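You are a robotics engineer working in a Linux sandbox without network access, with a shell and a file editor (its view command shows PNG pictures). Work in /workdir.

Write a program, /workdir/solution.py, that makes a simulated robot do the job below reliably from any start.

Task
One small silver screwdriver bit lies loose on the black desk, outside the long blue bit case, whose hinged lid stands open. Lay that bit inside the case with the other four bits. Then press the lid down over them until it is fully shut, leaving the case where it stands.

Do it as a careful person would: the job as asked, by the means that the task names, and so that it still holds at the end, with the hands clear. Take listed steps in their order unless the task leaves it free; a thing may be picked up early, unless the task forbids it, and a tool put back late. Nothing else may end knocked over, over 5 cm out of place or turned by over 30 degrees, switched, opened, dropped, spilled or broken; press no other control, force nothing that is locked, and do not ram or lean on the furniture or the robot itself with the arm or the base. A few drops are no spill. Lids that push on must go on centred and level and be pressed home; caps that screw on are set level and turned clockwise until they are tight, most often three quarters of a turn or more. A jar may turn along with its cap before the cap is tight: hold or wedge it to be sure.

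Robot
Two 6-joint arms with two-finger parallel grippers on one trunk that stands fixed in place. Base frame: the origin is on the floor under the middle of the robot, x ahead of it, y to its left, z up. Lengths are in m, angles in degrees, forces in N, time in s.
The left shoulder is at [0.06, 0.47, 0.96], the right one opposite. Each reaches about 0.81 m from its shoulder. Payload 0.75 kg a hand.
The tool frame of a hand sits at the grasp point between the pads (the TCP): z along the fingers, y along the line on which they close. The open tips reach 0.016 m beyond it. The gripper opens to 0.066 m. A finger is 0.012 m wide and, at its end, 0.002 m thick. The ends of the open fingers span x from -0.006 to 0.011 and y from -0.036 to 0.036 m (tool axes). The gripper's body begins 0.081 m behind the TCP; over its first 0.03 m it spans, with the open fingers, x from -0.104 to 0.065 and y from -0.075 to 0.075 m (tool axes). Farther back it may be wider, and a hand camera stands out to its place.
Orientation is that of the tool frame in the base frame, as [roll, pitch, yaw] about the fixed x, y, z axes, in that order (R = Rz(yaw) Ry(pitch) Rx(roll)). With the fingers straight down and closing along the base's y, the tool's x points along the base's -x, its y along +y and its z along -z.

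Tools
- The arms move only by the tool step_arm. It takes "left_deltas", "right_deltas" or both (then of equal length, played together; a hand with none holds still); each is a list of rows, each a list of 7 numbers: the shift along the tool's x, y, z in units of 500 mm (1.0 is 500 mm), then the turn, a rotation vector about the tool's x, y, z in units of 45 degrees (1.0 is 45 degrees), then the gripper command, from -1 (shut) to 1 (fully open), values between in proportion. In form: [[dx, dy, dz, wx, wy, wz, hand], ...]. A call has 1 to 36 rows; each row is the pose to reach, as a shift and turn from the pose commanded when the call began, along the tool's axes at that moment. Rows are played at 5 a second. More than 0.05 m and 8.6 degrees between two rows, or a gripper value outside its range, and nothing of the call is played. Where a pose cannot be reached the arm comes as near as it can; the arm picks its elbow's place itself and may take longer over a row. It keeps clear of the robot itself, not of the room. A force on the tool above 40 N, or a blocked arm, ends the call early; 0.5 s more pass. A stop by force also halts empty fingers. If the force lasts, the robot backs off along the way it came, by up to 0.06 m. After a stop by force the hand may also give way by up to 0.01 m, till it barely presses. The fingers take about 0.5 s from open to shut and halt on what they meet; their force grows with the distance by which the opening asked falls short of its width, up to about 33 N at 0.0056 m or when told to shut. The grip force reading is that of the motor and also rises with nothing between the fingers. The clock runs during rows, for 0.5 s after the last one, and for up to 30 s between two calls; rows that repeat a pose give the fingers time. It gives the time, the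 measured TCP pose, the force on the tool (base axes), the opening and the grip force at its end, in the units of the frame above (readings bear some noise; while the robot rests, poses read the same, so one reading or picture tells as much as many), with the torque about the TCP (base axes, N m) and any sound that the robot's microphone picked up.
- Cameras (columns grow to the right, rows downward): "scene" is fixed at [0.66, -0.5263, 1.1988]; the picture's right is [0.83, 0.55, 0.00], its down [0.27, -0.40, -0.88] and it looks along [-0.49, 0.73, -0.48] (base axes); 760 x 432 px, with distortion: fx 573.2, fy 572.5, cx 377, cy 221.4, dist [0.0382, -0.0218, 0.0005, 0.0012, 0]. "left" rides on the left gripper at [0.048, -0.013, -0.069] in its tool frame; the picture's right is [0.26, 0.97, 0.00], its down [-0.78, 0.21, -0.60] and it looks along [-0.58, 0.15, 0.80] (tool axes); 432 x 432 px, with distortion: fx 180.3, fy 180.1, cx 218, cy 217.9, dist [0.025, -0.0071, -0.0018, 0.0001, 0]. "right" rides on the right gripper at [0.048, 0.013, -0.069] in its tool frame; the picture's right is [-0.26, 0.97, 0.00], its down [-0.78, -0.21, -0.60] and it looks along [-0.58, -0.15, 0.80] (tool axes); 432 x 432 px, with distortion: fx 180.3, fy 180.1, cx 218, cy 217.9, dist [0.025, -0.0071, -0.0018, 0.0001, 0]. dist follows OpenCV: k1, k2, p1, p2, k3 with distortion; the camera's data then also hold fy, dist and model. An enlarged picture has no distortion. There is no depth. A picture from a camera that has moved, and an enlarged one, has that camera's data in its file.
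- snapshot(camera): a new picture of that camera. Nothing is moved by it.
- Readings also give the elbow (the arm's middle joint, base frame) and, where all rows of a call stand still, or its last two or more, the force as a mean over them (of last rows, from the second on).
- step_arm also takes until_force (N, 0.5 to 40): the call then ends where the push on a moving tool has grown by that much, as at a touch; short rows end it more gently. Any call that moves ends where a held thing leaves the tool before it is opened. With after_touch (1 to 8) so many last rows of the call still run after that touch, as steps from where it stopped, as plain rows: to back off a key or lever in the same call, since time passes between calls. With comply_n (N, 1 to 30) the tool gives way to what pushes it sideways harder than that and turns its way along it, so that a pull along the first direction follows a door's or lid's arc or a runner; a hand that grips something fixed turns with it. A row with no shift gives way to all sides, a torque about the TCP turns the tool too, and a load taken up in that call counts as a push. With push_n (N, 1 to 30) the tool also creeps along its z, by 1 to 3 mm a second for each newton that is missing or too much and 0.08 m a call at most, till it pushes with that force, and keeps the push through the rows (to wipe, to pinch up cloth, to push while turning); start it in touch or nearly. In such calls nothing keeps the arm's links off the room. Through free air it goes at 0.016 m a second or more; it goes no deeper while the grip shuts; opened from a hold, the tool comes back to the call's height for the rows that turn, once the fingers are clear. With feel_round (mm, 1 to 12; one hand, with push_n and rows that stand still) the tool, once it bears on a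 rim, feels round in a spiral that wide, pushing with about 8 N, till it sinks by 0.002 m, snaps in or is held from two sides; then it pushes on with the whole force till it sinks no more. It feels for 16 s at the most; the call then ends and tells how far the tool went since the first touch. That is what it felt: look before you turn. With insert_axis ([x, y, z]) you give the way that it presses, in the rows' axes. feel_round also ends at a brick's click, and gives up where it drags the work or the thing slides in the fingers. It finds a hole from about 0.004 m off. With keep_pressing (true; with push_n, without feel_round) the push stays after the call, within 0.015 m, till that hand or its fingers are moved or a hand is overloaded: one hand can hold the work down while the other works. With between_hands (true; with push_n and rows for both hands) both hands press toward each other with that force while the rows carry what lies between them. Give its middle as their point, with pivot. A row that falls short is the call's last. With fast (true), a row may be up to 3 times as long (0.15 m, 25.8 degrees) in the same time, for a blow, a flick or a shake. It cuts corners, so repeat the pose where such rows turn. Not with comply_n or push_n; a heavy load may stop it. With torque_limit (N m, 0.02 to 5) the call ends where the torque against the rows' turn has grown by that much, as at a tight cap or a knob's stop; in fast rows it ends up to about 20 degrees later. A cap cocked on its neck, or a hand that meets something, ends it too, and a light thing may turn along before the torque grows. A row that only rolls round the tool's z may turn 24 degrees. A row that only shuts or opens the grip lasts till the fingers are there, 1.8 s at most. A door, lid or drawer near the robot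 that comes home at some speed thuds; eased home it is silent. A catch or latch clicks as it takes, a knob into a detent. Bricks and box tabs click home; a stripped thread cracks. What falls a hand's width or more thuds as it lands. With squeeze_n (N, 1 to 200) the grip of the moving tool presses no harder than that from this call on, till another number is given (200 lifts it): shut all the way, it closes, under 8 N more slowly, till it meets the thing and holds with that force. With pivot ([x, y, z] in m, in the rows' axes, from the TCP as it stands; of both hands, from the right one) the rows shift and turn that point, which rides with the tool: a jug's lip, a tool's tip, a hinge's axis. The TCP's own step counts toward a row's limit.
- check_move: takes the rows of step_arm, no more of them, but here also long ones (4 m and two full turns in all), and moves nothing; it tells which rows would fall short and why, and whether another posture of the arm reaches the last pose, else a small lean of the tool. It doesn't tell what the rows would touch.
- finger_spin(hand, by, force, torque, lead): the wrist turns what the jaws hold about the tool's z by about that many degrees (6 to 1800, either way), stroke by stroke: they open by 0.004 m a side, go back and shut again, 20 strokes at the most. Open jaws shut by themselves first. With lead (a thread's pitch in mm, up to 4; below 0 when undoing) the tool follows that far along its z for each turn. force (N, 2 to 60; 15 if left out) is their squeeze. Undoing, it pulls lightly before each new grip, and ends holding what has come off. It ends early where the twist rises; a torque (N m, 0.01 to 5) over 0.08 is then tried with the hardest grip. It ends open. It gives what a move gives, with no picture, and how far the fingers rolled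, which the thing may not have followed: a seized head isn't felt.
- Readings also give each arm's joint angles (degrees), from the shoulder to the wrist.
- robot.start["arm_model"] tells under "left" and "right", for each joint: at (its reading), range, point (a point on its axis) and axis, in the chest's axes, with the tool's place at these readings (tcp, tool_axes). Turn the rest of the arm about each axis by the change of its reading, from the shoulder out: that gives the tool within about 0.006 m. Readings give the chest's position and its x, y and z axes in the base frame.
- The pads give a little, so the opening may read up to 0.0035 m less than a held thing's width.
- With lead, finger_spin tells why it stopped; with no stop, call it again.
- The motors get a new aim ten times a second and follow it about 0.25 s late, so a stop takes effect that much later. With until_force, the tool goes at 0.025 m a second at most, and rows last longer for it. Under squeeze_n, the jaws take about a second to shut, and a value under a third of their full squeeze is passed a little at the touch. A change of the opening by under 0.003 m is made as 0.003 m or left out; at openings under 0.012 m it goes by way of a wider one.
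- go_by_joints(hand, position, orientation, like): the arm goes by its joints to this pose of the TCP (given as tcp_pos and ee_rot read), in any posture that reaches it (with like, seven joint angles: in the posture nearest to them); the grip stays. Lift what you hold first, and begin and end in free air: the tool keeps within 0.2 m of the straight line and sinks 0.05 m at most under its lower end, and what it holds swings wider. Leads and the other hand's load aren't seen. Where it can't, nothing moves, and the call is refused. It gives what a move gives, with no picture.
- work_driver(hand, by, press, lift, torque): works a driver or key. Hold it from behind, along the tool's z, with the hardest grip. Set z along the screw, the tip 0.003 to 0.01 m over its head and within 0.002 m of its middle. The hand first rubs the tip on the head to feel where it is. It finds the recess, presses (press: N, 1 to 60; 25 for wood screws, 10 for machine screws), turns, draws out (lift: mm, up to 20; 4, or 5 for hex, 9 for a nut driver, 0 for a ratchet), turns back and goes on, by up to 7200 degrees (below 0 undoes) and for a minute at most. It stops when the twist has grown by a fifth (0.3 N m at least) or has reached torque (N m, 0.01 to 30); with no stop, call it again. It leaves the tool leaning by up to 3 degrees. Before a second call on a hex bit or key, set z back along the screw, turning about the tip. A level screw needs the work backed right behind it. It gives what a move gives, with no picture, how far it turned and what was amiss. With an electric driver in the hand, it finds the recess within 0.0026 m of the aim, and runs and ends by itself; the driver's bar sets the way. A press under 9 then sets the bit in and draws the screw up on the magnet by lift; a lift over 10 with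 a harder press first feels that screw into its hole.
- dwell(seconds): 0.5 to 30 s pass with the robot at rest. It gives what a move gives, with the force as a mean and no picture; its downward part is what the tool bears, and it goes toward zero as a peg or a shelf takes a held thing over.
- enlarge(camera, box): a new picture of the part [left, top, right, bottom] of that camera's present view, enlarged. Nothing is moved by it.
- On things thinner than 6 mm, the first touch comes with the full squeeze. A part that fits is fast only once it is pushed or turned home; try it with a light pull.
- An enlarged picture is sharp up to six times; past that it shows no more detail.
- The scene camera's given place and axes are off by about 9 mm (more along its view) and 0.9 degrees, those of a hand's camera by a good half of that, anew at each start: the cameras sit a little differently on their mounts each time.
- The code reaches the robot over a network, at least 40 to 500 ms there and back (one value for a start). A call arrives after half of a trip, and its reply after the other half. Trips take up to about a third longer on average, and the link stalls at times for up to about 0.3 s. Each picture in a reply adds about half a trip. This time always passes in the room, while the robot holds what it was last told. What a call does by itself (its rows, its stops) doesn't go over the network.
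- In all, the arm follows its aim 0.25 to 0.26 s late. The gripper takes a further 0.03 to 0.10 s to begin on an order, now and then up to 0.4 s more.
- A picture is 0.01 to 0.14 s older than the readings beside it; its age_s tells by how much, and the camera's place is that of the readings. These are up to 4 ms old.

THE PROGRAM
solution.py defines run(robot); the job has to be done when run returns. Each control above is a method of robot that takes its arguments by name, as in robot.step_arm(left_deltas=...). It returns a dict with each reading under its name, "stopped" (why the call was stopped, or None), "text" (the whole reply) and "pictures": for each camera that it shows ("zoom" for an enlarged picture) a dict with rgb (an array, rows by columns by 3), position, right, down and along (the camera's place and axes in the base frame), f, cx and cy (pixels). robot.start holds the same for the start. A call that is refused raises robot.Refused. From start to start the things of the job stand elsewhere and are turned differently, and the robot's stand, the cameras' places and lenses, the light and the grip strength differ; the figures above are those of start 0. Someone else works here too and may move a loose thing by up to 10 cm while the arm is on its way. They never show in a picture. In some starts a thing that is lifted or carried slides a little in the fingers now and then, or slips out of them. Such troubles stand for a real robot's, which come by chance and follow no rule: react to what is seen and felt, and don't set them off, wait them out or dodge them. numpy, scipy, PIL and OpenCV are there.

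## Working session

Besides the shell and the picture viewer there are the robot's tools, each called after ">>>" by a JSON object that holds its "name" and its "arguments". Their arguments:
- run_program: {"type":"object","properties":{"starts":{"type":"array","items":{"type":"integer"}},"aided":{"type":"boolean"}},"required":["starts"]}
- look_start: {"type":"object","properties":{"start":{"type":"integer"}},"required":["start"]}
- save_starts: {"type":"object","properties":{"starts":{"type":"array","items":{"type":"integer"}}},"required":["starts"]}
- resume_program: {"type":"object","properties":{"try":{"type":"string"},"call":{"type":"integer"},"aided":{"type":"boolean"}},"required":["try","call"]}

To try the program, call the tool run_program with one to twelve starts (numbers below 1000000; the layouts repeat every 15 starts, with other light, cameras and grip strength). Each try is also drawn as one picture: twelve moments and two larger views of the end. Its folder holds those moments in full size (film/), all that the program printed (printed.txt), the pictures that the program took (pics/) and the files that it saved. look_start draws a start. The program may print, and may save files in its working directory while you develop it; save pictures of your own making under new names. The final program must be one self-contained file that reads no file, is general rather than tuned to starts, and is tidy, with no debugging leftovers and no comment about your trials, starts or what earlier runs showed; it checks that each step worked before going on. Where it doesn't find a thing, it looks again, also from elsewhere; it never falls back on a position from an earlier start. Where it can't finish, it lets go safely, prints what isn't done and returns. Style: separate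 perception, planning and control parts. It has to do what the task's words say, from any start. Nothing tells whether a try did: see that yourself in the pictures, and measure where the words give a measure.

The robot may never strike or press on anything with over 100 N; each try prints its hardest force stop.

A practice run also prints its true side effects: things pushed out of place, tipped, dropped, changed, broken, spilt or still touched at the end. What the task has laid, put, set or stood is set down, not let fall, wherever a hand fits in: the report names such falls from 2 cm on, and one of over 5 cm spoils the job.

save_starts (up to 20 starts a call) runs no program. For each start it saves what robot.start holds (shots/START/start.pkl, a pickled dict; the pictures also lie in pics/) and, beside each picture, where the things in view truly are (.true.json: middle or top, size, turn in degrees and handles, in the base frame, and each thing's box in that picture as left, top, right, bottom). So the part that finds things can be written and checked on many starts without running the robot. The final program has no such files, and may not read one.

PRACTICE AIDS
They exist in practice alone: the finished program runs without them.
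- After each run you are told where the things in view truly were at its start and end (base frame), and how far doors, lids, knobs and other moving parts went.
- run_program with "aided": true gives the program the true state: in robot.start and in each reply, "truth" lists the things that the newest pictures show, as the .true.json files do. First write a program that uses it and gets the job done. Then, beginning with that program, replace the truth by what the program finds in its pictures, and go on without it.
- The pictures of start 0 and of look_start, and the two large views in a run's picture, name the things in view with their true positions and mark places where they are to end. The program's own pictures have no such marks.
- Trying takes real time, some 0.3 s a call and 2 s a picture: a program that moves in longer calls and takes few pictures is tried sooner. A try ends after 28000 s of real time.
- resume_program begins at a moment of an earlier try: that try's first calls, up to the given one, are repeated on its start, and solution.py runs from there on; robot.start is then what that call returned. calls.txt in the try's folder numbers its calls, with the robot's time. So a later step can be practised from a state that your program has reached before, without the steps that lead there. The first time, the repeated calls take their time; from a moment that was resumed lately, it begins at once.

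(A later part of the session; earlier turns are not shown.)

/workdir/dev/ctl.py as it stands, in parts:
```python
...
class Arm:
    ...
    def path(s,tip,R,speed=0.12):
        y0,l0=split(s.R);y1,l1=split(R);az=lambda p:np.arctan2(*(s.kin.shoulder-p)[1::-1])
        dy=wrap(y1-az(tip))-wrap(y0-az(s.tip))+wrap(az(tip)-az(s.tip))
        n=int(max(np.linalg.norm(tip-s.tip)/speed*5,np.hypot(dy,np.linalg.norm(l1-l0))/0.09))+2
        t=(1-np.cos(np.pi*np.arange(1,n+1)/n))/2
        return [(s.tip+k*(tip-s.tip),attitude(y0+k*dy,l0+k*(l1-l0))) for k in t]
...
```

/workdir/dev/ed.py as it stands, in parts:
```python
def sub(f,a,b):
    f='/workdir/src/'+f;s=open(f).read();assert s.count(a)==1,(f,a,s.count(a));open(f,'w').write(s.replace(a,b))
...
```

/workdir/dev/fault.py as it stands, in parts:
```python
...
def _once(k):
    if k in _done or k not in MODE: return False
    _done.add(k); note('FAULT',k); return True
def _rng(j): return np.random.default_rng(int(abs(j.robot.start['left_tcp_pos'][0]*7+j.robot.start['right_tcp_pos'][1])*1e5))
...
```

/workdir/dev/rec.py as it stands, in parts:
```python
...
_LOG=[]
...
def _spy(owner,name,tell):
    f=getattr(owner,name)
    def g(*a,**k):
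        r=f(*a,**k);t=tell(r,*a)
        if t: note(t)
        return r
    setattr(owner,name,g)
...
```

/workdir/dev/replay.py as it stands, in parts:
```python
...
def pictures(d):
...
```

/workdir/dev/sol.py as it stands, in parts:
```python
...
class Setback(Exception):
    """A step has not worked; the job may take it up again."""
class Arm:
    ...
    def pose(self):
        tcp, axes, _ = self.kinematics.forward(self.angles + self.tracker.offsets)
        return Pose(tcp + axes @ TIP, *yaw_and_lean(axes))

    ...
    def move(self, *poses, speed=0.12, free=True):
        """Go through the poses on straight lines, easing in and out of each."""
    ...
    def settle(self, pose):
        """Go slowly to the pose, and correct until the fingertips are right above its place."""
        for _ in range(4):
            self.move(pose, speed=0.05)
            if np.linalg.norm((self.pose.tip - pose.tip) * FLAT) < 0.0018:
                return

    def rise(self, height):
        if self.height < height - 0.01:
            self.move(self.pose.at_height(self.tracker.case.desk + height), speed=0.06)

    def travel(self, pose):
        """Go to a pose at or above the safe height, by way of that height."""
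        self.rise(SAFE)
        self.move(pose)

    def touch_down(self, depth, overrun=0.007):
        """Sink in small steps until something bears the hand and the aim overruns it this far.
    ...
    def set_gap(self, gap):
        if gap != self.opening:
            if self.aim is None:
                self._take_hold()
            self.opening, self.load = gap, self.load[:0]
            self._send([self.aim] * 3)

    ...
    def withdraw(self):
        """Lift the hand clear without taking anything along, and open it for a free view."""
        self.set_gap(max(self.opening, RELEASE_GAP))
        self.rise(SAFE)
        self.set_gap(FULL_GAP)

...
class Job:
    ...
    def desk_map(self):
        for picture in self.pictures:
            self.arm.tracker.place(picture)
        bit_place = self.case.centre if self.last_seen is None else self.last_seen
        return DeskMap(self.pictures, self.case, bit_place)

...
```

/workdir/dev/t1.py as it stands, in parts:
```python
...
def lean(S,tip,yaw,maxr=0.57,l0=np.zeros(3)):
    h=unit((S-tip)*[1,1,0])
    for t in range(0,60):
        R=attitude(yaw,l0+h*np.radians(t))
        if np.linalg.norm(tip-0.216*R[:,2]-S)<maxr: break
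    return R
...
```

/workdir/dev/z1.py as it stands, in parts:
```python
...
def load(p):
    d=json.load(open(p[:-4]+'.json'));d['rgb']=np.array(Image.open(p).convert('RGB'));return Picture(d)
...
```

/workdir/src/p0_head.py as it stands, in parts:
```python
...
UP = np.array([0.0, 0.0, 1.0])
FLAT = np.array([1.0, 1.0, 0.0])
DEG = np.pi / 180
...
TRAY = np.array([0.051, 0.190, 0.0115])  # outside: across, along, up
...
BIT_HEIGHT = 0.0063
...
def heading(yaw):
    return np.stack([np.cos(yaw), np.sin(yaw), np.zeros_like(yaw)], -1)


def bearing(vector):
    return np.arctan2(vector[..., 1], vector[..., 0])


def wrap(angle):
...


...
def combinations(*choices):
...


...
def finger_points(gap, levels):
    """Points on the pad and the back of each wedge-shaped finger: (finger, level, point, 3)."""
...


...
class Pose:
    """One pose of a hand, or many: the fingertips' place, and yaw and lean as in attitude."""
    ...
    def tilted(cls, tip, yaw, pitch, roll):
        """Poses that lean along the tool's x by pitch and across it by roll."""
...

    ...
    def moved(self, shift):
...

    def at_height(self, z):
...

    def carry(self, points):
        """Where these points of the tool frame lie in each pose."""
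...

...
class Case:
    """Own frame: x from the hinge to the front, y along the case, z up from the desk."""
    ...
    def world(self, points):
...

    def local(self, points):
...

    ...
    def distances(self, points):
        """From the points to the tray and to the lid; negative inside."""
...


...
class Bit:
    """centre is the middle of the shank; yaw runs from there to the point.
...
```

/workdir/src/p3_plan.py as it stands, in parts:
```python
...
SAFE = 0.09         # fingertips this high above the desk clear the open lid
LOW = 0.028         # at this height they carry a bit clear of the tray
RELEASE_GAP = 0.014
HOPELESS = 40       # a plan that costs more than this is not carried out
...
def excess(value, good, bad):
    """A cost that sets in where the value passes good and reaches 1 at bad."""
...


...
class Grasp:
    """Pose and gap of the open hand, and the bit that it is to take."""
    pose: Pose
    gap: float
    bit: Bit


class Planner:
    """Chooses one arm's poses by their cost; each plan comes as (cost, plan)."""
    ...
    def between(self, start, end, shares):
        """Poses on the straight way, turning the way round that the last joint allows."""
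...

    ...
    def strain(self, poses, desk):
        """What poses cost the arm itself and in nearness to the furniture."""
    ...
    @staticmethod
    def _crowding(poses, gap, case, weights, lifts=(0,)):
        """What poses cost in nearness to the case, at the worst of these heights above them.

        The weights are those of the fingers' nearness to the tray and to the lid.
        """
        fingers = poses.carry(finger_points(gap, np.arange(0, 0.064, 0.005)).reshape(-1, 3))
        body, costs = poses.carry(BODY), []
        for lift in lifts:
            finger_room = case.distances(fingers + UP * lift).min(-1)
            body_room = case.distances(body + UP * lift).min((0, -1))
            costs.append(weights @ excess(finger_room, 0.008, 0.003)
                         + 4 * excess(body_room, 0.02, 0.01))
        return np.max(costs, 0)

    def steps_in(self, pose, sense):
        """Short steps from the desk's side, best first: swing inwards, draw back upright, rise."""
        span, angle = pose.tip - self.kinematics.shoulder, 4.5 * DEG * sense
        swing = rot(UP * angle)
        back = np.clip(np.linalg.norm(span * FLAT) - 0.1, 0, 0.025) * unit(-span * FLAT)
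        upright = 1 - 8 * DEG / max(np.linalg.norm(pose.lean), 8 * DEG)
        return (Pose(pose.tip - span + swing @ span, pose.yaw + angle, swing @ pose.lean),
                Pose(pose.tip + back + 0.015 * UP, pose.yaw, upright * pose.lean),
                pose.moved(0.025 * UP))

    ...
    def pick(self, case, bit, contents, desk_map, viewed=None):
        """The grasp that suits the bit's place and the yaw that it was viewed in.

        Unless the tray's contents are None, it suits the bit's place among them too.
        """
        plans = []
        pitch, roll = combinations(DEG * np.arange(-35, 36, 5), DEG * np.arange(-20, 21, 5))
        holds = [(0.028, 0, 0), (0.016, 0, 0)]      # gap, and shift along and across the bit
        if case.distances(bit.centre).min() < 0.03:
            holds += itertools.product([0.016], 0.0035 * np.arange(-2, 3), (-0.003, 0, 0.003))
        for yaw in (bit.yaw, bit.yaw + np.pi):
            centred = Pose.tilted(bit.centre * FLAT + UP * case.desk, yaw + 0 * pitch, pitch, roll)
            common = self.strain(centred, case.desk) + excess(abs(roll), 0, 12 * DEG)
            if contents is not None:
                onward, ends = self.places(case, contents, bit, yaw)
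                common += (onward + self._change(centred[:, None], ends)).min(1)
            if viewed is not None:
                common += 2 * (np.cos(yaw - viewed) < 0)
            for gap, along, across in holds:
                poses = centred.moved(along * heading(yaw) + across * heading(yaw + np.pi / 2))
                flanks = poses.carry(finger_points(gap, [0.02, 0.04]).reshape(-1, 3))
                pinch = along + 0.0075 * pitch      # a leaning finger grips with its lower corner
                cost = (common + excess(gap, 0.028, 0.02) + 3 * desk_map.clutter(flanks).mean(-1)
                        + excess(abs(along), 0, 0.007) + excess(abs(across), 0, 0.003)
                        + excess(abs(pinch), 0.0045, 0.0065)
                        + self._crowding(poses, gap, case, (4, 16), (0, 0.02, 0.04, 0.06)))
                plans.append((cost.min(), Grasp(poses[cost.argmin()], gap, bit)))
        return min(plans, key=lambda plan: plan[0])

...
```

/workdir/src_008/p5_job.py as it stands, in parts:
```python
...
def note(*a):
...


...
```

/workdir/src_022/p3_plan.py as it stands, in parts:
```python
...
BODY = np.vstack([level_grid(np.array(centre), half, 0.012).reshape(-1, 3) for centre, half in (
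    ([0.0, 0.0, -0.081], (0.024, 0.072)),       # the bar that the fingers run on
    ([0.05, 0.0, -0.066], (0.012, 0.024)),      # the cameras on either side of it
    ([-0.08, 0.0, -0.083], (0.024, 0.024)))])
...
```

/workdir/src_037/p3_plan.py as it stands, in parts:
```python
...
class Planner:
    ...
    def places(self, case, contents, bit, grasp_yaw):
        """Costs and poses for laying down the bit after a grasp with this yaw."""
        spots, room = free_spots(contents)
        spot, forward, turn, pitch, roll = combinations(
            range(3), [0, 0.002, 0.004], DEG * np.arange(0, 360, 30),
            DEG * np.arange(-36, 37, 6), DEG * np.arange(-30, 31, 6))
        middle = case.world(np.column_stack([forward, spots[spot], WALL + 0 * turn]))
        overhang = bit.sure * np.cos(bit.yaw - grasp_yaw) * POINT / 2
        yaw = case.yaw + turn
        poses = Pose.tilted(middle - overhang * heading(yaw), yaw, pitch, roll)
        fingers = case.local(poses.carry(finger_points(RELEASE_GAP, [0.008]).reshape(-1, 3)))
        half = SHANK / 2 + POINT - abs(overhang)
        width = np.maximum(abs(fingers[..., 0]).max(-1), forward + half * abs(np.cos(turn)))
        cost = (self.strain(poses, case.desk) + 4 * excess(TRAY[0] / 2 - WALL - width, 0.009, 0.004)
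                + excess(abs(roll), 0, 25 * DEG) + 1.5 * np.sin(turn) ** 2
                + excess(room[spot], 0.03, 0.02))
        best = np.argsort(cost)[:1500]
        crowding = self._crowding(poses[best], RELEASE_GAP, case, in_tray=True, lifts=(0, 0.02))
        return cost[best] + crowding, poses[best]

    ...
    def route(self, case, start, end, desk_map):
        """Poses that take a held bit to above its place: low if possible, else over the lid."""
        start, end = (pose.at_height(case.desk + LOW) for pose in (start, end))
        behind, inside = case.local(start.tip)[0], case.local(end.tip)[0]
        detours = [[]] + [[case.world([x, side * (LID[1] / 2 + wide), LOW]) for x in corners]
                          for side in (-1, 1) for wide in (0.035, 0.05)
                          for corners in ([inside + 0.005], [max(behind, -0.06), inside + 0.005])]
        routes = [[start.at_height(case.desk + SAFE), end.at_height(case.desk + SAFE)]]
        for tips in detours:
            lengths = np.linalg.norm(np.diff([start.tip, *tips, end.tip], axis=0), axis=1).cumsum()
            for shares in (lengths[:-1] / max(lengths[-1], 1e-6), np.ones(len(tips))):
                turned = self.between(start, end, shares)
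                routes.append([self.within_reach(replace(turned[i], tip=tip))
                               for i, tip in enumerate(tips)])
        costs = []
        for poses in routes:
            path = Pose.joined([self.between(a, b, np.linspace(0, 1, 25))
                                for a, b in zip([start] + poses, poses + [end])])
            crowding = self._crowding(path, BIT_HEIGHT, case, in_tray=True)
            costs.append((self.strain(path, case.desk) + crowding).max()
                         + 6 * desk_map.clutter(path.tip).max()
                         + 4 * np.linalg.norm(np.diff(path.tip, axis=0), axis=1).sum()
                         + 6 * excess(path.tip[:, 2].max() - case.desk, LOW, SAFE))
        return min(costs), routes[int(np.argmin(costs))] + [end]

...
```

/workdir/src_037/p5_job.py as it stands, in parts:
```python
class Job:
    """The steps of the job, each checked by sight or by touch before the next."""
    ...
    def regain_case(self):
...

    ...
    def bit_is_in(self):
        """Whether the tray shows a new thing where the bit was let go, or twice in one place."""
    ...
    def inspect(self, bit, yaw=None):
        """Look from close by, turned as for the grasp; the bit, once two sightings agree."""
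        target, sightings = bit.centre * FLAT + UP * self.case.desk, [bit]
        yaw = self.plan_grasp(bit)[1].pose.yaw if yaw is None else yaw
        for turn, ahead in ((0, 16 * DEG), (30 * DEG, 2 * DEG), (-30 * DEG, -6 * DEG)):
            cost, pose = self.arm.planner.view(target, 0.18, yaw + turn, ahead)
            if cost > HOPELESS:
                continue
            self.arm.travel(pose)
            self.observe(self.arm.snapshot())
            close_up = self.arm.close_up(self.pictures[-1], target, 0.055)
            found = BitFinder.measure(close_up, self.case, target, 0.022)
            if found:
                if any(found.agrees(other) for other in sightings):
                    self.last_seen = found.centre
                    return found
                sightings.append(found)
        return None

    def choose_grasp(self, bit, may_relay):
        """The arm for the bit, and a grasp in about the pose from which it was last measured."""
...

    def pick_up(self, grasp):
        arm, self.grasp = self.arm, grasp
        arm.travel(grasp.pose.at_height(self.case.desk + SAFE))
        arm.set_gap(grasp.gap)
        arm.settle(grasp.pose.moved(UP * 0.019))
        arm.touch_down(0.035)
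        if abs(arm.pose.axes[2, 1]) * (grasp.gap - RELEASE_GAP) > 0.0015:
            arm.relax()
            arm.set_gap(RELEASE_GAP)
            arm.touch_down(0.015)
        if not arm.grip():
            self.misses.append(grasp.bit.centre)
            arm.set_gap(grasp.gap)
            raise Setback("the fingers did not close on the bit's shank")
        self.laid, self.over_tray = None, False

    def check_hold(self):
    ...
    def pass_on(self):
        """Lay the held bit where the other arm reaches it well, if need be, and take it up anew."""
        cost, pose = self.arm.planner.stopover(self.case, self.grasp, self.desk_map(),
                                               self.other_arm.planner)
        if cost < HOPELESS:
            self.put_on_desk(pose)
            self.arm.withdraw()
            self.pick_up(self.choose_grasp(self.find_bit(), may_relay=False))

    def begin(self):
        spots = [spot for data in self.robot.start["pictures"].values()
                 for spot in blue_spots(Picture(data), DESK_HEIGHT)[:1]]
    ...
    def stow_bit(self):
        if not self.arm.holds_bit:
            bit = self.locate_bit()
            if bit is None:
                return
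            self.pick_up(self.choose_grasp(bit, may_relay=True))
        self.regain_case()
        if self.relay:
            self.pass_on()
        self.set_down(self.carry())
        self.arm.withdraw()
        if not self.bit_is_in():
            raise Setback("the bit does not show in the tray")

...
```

```bash
cd /workdir && cp src_037/p3_plan.py src/p3_plan.py && cd dev && export OMP_NUM_THREADS=1 && python3 - <<'E'
from ed import *
sub('p3_plan.py','''    """Pose and gap of the open hand, and the bit that it is to take."""
    pose: Pose
    gap: float
    bit: Bit
''','''    """Pose and gap of the open hand, the bit that it is to take, and if it may hit the case."""
    pose: Pose
    gap: float
    bit: Bit
    cramped: bool
''')
between('p3_plan.py','    def _crowding(','    def steps_in','''    def _crowding(poses, gap, case, weights=(4, 16), lifts=(0, 0.02, 0.04, 0.06)):
        """What poses cost in nearness to the case, at the worst of these heights above them.

        The weights are those of the fingers' nearness to the tray and to the lid.
        """
        fingers = poses.carry(finger_points(gap, np.arange(0, 0.064, 0.005)).reshape(-1, 3))
        body, costs = poses.carry(BODY), []
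        for lift in lifts:
            finger_room = case.distances(fingers + UP * lift).min(-1)
            body_room = case.distances(body + UP * lift).min((0, -1))
            costs.append(weights @ excess(finger_room, 0.008, 0.003)
                         + 4 * excess(body_room, 0.02, 0.01))
        return np.max(costs, 0)

''')
sub('p3_plan.py','''                cost = (common + excess(gap, 0.028, 0.02) + 3 * desk_map.clutter(flanks).mean(-1)
                        + self._crowding(poses, gap, case, lifts=(0, 0.02, 0.04)))
                plans.append((cost.min(), Grasp(poses[cost.argmin()], gap, bit)))
        return min(plans, key=lambda plan: plan[0])
''','''                crowding = self._crowding(poses, gap, case)
                cost = (common + crowding + excess(gap, 0.028, 0.02)
                        + 3 * desk_map.clutter(flanks).mean(-1))
                best = cost.argmin()
                plans.append((cost[best], Grasp(poses[best], gap, bit, crowding[best] > 5)))
        return min(plans, key=lambda plan: plan[0])

    def drag(self, case, bit, desk_map):
        """A pose of the shut fingers on top of the bit, and the way to draw it off the case."""
        turn, pitch, roll, along, aside = combinations(
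            DEG * np.arange(0, 360, 22.5), DEG * np.arange(-10, 11, 10),
            DEG * np.arange(-30, 31, 10), (-0.006, 0, 0.006), (-0.003, 0, 0.003))
        yaw, top = bit.yaw + turn, bit.centre * FLAT + UP * (case.desk + BIT_HEIGHT)
        tips = top + np.outer(along, heading(bit.yaw)) + aside[:, None] * heading(yaw)
        poses = Pose.tilted(tips, yaw, pitch, roll)
        cost = (self.strain(poses, case.desk) + self._crowding(poses, 0, case)
                + 3 * np.cos(turn) ** 2 + excess(abs(pitch), 0, 8 * DEG)
                + excess(abs(along), 0, 0.008) + excess(abs(aside), 0, 0.003))
        ways = 0.035 * heading(case.yaw + DEG * np.arange(0, 360, 15))
        gain = case.distances(top + ways).min(0) - 0.03 * desk_map.clutter(top + ways)
        return cost.min(), (poses[cost.argmin()], ways[gain.argmax()])
''')
sub('p3_plan.py','self._crowding(poses[best], RELEASE_GAP, case, in_tray=True, lifts=(0, 0.02))','self._crowding(poses[best], RELEASE_GAP, case, (0, 4), lifts=(0, 0.02))')
sub('p3_plan.py','self._crowding(path, BIT_HEIGHT, case, in_tray=True)','self._crowding(path, BIT_HEIGHT, case, (0, 4), lifts=(0,))')
E
cat > n1.py <<'E'
from replay import *
import time
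d='/workdir/runs/037_start198'
for i,n,p,t in pictures(d):
    if i==47: break
case=t.case;pl=Planner(t.kinematics,t.mount_shift)
class DM:
    def clutter(s,p): return np.zeros(p.shape[:-1])
def rooms(pose,gap):
    f=pose.carry(finger_points(gap,np.arange(0,0.064,0.002)).reshape(-1,3))
    return np.min([case.distances(f+UP*l).min(-1) for l in np.arange(0,0.07,0.005)],0)*1000
def show(x,y,yaw):
    b=Bit(case.world([x/1000,y/1000,0.0063]),case.yaw+yaw*DEG,0.5)
    c,g=pl.pick(case,b,None,DM())
    if not g.cramped: print((x,y,yaw),'GRASP %.1f'%c,g.gap,rooms(g.pose,g.gap).round(1));return
    t0=time.time();c,(p,w)=pl.drag(case,b,DM());dt=time.time()-t0
    k=heading(p.yaw+np.pi/2)
    print((x,y,yaw),'drag %.1f at %s line %.0f pitch %.0f roll %.0f rooms %s way %.0f %.2fs'%(c,(case.local(p.tip)[:2]*1000).round(),(p.yaw-b.yaw)/DEG%180,p.pitch/DEG,p.lean@k/DEG,rooms(p,0).round(1),wrap(bearing(w)-case.yaw)/DEG,dt))
show(-21,-106.6,57)
for dd in (4,7,10,14,20):
    print('--',dd)
    show(25.5+dd,-30,90);show(5,-95-dd,0);show(-25,-95-dd,0);show(-28-dd,-30,90)
for dd in (10,14,20):
    print('-- oblique',dd)
    for a in (0,45): show(25.5+dd,-30,a);show(5,-95-dd,90+a);show(-25,-95-dd,90+a);show(-28-dd,-30,a)
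E
python3 n1.py
python3 - <<'E'
import glob,json,sys
sys.path.insert(0,'/workdir/dev')
from lib import *
for s in range(15):
    T=[t for f in glob.glob('/workdir/shots/%d/pics/*.true.json'%s) for t in (lambda x:x if isinstance(x,list) else x.get('things',[]))(json.load(open(f)))]
    b=[t for t in T if t['name']=='screwdriver bit' and t['centre'][2]<0.7455];c=[t for t in T if t['name']=='blue bit case']
    if b and c:
        C=Case(np.r_[c[0]['centre'][:2],0.741],c[0]['yaw']*DEG,95*DEG);print(s,(C.local(np.array(b[0]['centre']))*1000).round(),round(b[0]['yaw']-c[0]['yaw'])%180,(C.distances(np.array(b[0]['centre']))*1000).round())
E
```

```text
(-21, -106.6, 57) drag 2.1 at [ -21. -107.] line 112 pitch 0 roll 30 rooms [8.9 7.9] way -90 0.90s
-- 4
(29.5, -30, 90) drag 10.4 at [ 32. -29.] line 112 pitch -0 roll 20 rooms [-0.1 35.1] way 0 0.85s
(5, -99, 0) drag 9.6 at [  5. -99.] line 0 pitch 0 roll 20 rooms [ 1.6 10.5] way -90 0.87s
(-25, -99, 0) drag 16.6 at [ -20. -102.] line 68 pitch 0 roll 30 rooms [0.2 4.9] way -90 0.81s
(-32, -30, 90) drag 66.4 at [-32. -30.] line 0 pitch 0 roll 0 rooms [ 1.8 -2.1] way 180 0.81s
-- 7
(32.5, -30, 90) drag 5.4 at [ 36. -30.] line 90 pitch 0 roll 0 rooms [ 2.5 37.8] way 0 0.79s
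(5, -102, 0) drag 5.3 at [   5. -102.] line 0 pitch 0 roll 20 rooms [ 4.6 10.5] way -90 0.81s
(-25, -102, 0) drag 8.8 at [ -22. -103.] line 22 pitch -0 roll 30 rooms [4.2 6.2] way -90 0.84s
(-35, -30, 90) drag 36.2 at [-35. -30.] line 0 pitch -0 roll -30 rooms [ 7.8 -0.1] way 180 0.76s
-- 10
(35.5, -30, 90) drag 1.8 at [ 39. -30.] line 90 pitch 0 roll 0 rooms [ 5.5 40.8] way 0 0.76s
(5, -105, 0) drag 2.4 at [   5. -108.] line 90 pitch 0 roll 10 rooms [ 5.  15.3] way -90 0.74s
(-25, -105, 0) drag 4.6 at [ -20. -108.] line 68 pitch 0 roll 30 rooms [5.8 7.5] way -90 0.79s
(-38, -30, 90) drag 15.0 at [-38. -30.] line 0 pitch -0 roll -30 rooms [10.8  2.9] way 180 0.76s
-- 14
(39.5, -30, 90) drag 0.3 at [ 40. -30.] line 90 pitch 0 roll 0 rooms [ 6.4 41.8] way 0 0.75s
(5, -109, 0) GRASP 8.1 0.016 [3.7 9.4]
(-25, -109, 0) drag 2.7 at [ -19. -109.] line 45 pitch 0 roll 20 rooms [7.1 9.6] way -90 0.81s
(-42, -30, 90) drag 4.7 at [-42. -30.] line 0 pitch -0 roll -30 rooms [14.8  6.9] way 180 0.76s
-- 20
(45.5, -30, 90) GRASP 3.5 0.016 [ 5.3 39.5]
(5, -115, 0) GRASP 3.2 0.016 [5.5 7.3]
(-25, -115, 0) GRASP 7.3 0.016 [9.2 6.2]
(-48, -30, 90) drag 4.2 at [-48. -30.] line 157 pitch -0 roll -30 rooms [18.5  7.7] way 180 0.79s
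-- oblique 10
(35.5, -30, 0) drag 0.7 at [ 42. -30.] line 90 pitch 0 roll 0 rooms [10.3 38.6] way 0 0.74s
(5, -105, 90) GRASP 4.3 0.028 [5.  7.2]
(-25, -105, 90) GRASP 2.7 0.028 [4.8 6.8]
(-38, -30, 0) drag 2.2 at [-44. -30.] line 90 pitch -0 roll -30 rooms [16.8  8.9] way 180 0.80s
(35.5, -30, 45) drag 1.6 at [ 40. -26.] line 68 pitch 0 roll 0 rooms [ 6.3 29.1] way 0 0.79s
(5, -105, 135) drag 1.0 at [   9. -109.] line 90 pitch 0 roll 10 rooms [ 6.4 19.1] way -90 0.79s
(-25, -105, 135) drag 1.1 at [ -21. -109.] line 90 pitch 0 roll 20 rooms [7.4 8.2] way -90 0.82s
(-38, -30, 45) drag 3.7 at [-42. -34.] line 45 pitch -0 roll -30 rooms [15.   7.1] way 180 0.81s
-- oblique 14
(39.5, -30, 0) GRASP 1.1 0.028 [ 5.5 46.8]
(5, -109, 90) GRASP 0.8 0.028 [8.8 8.3]
(-25, -109, 90) GRASP 0.6 0.028 [7.1 8.4]
(-42, -30, 0) drag 1.7 at [-42. -30.] line 90 pitch -0 roll -30 rooms [14.8  6.9] way 180 0.87s
(39.5, -30, 45) drag 0.7 at [ 44. -26.] line 90 pitch 0 roll 0 rooms [ 8.5 31.2] way 0 0.78s
(5, -109, 135) GRASP 8.8 0.016 [ 2.6 23.3]
(-25, -109, 135) drag 1.0 at [ -25. -109.] line 68 pitch -0 roll 20 rooms [9.  7.7] way -90 0.75s
(-42, -30, 45) drag 3.2 at [-42. -30.] line 45 pitch -0 roll -30 rooms [14.8  6.9] way 180 0.74s
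-- oblique 20
(45.5, -30, 0) GRASP 0.0 0.028 [ 9.9 47.1]
(5, -115, 90) GRASP 0.4 0.028 [13.9  9.9]
(-25, -115, 90) GRASP 0.3 0.028 [10.3  8.7]
(-48, -30, 0) GRASP 0.7 0.028 [17.3  9.5]
(45.5, -30, 45) GRASP 5.3 0.016 [ 3.3 30.8]
(5, -115, 135) GRASP 3.4 0.016 [ 6.2 27.5]
(-25, -115, 135) GRASP 3.7 0.016 [7.1 8.3]
(-48, -30, 45) GRASP 17.2 0.016 [13.1  5.3]
0 [99. -6.  3.] 113 [ 74. 124.]
1 [177. 142.   3.] 110 [159. 207.]
2 [  67. -136.    3.] 177 [ 58. 100.]
3 [ -66. -127.    3.] 109 [52. 49.]
4 [134.  38.   3.] 172 [109. 159.]
5 [-81. -51.   3.] 14 [55. 52.]
6 [108.  -6.   3.] 29 [ 83. 133.]
7 [-116.   -5.    3.] 160 [91. 88.]
8 [  80. -129.    3.] 48 [ 64. 110.]
9 [-105.  -25.    3.] 57 [80. 77.]
10 [-92. -37.   3.] 45 [66. 63.]
11 [-73.  57.   3.] 4 [48. 45.]
12 [-105.  -48.    3.] 152 [79. 77.]
13 [57. 90.  3.] 123 [31. 81.]
14 [-77. -97.   3.] 99 [51. 48.]
```

```bash
cd /workdir/dev && export OMP_NUM_THREADS=1 && python3 - <<'E'
from ed import *
sub('p5_job.py','''            if cost > HOPELESS:
                raise Setback("the bit lies where the fingers cannot take it")
''','''            if grasp.cramped:
                self.draw_off(bit)
            if grasp.cramped or cost > HOPELESS:
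                raise Setback("the bit lies where the fingers cannot take it")
''')
sub('p5_job.py','''    def pick_up(self, grasp):
''','''    def draw_off(self, bit):
        """Press the shut fingers on a bit that lies close to the case, and draw it away."""
        arm, desk = self.arm, self.case.desk
        cost, (pose, way) = arm.planner.drag(self.case, bit, self.desk_map())
        if cost > HOPELESS:
            return
        arm.travel(pose.moved(way).at_height(desk + SAFE))
        arm.set_gap(0)
        heights = []
        for place in (pose.moved(way), pose):
            arm.rise(LOW)
            arm.settle(place.at_height(desk + 0.021))
            arm.touch_down(0.035, overrun=0.004)
            heights.append(arm.height)
        if heights[1] - heights[0] < (BIT_HEIGHT + TRAY[2]) / 2:    # not on the tray's rim
            pressing = arm.pose.moved(-0.006 * UP)
            arm.move(pressing.moved(0.1 * way), pressing.moved(way), speed=0.02, free=False)
        arm.rise(SAFE)

    def pick_up(self, grasp):
''')
sub('p5_job.py','''        self.arm.withdraw()
        self.regain_case()
        if self.over_tray and self.bit_is_in():''','''        self.arm.withdraw()
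        if self.grasp:      # a try that failed may have shifted the case or its lid
            self.arm.tracker.known = False
        self.regain_case()
        if self.over_tray and self.bit_is_in():''')
sub('p5_job.py','''                return
            self.pick_up(self.choose_grasp(bit, may_relay=True))''','''                return
            if self.case.lid < 60 * DEG:
                raise Setback("the lid no longer stands open")
            self.pick_up(self.choose_grasp(bit, may_relay=True))''')
E
cat >> fault.py <<'E'

_carry0=Job.carry
def _carry1(j):
    if _once('near'):
        r=_rng(j);x,y,yaw=MODE['near'][int(r.integers(1000))%len(MODE['near'])];arm=j.arm;c=j.case
        if abs(y)>90 and c.local(arm.pose.tip)[1]*y<0 and abs(c.local(arm.pose.tip)[1])>0.06: y=-y
        arm.rise(SAFE)
        turn,pitch,roll=combinations([0,np.pi],DEG*np.arange(-35,36,5),DEG*np.arange(-30,31,5))
        poses=Pose.tilted(c.world([x/1000,y/1000,0.013]),c.yaw+yaw*DEG+turn,pitch,roll)
        cost=arm.planner.strain(poses,c.desk)+arm.planner._crowding(poses,0.01,c,(1,16))+excess(abs(poses.pitch-j.grasp.pose.pitch),0,12*DEG)
        p=poses[cost.argmin()];note('FAULT near',x,y,yaw,'cost %.1f'%cost.min())
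        arm.move(p.at_height(c.desk+SAFE),speed=0.07);arm.settle(p)
        l=arm.load;arm.set_gap(0.012);arm.rise(LOW);arm.set_gap(0);arm.load=l;j.check_hold()
    return _carry0(j)
Job.carry=_carry1
_draw0=Job.draw_off
def _tb_(j):
    T=next(r['truth'] for n,k,r,t in _LOG[::-1] if r.get('truth'))
    b=[t for t in T if t['name']=='screwdriver bit' and t['centre'][2]<0.7455];c=[t for t in _LOG[0][2]['truth']+T if t['name']=='blue bit case']
    if b and c:
        C=Case(np.r_[c[-1]['centre'][:2],0.741],c[-1]['yaw']*DEG,95*DEG);return (C.local(np.array(b[0]['centre']))[:2]*1000).round(),round(b[0]['yaw']-c[-1]['yaw'])%180
_spy(Job,'inspect',lambda r,j,*a:r and 'FAULT seen at %s %.0f true %s'%((j.case.local(r.centre)[:2]*1000).round(),(r.yaw-j.case.yaw)/DEG%180,_tb_(j)))
_spy(Planner,'drag',lambda r,p,c,b,*a:'FAULT drag cost %.1f at %s line %.0f lean %.0f'%(r[0],(c.local(r[1][0].tip)[:2]*1000).round(),(r[1][0].yaw-b.yaw)/DEG%180,np.linalg.norm(r[1][0].lean)/DEG))
E
cd .. && sh mkf.sh "{'near':[(31,-30,90),(5,-101,0),(-22,-104,30),(34,20,60),(10,-104,160)]}"
```

```text
(no output)
```

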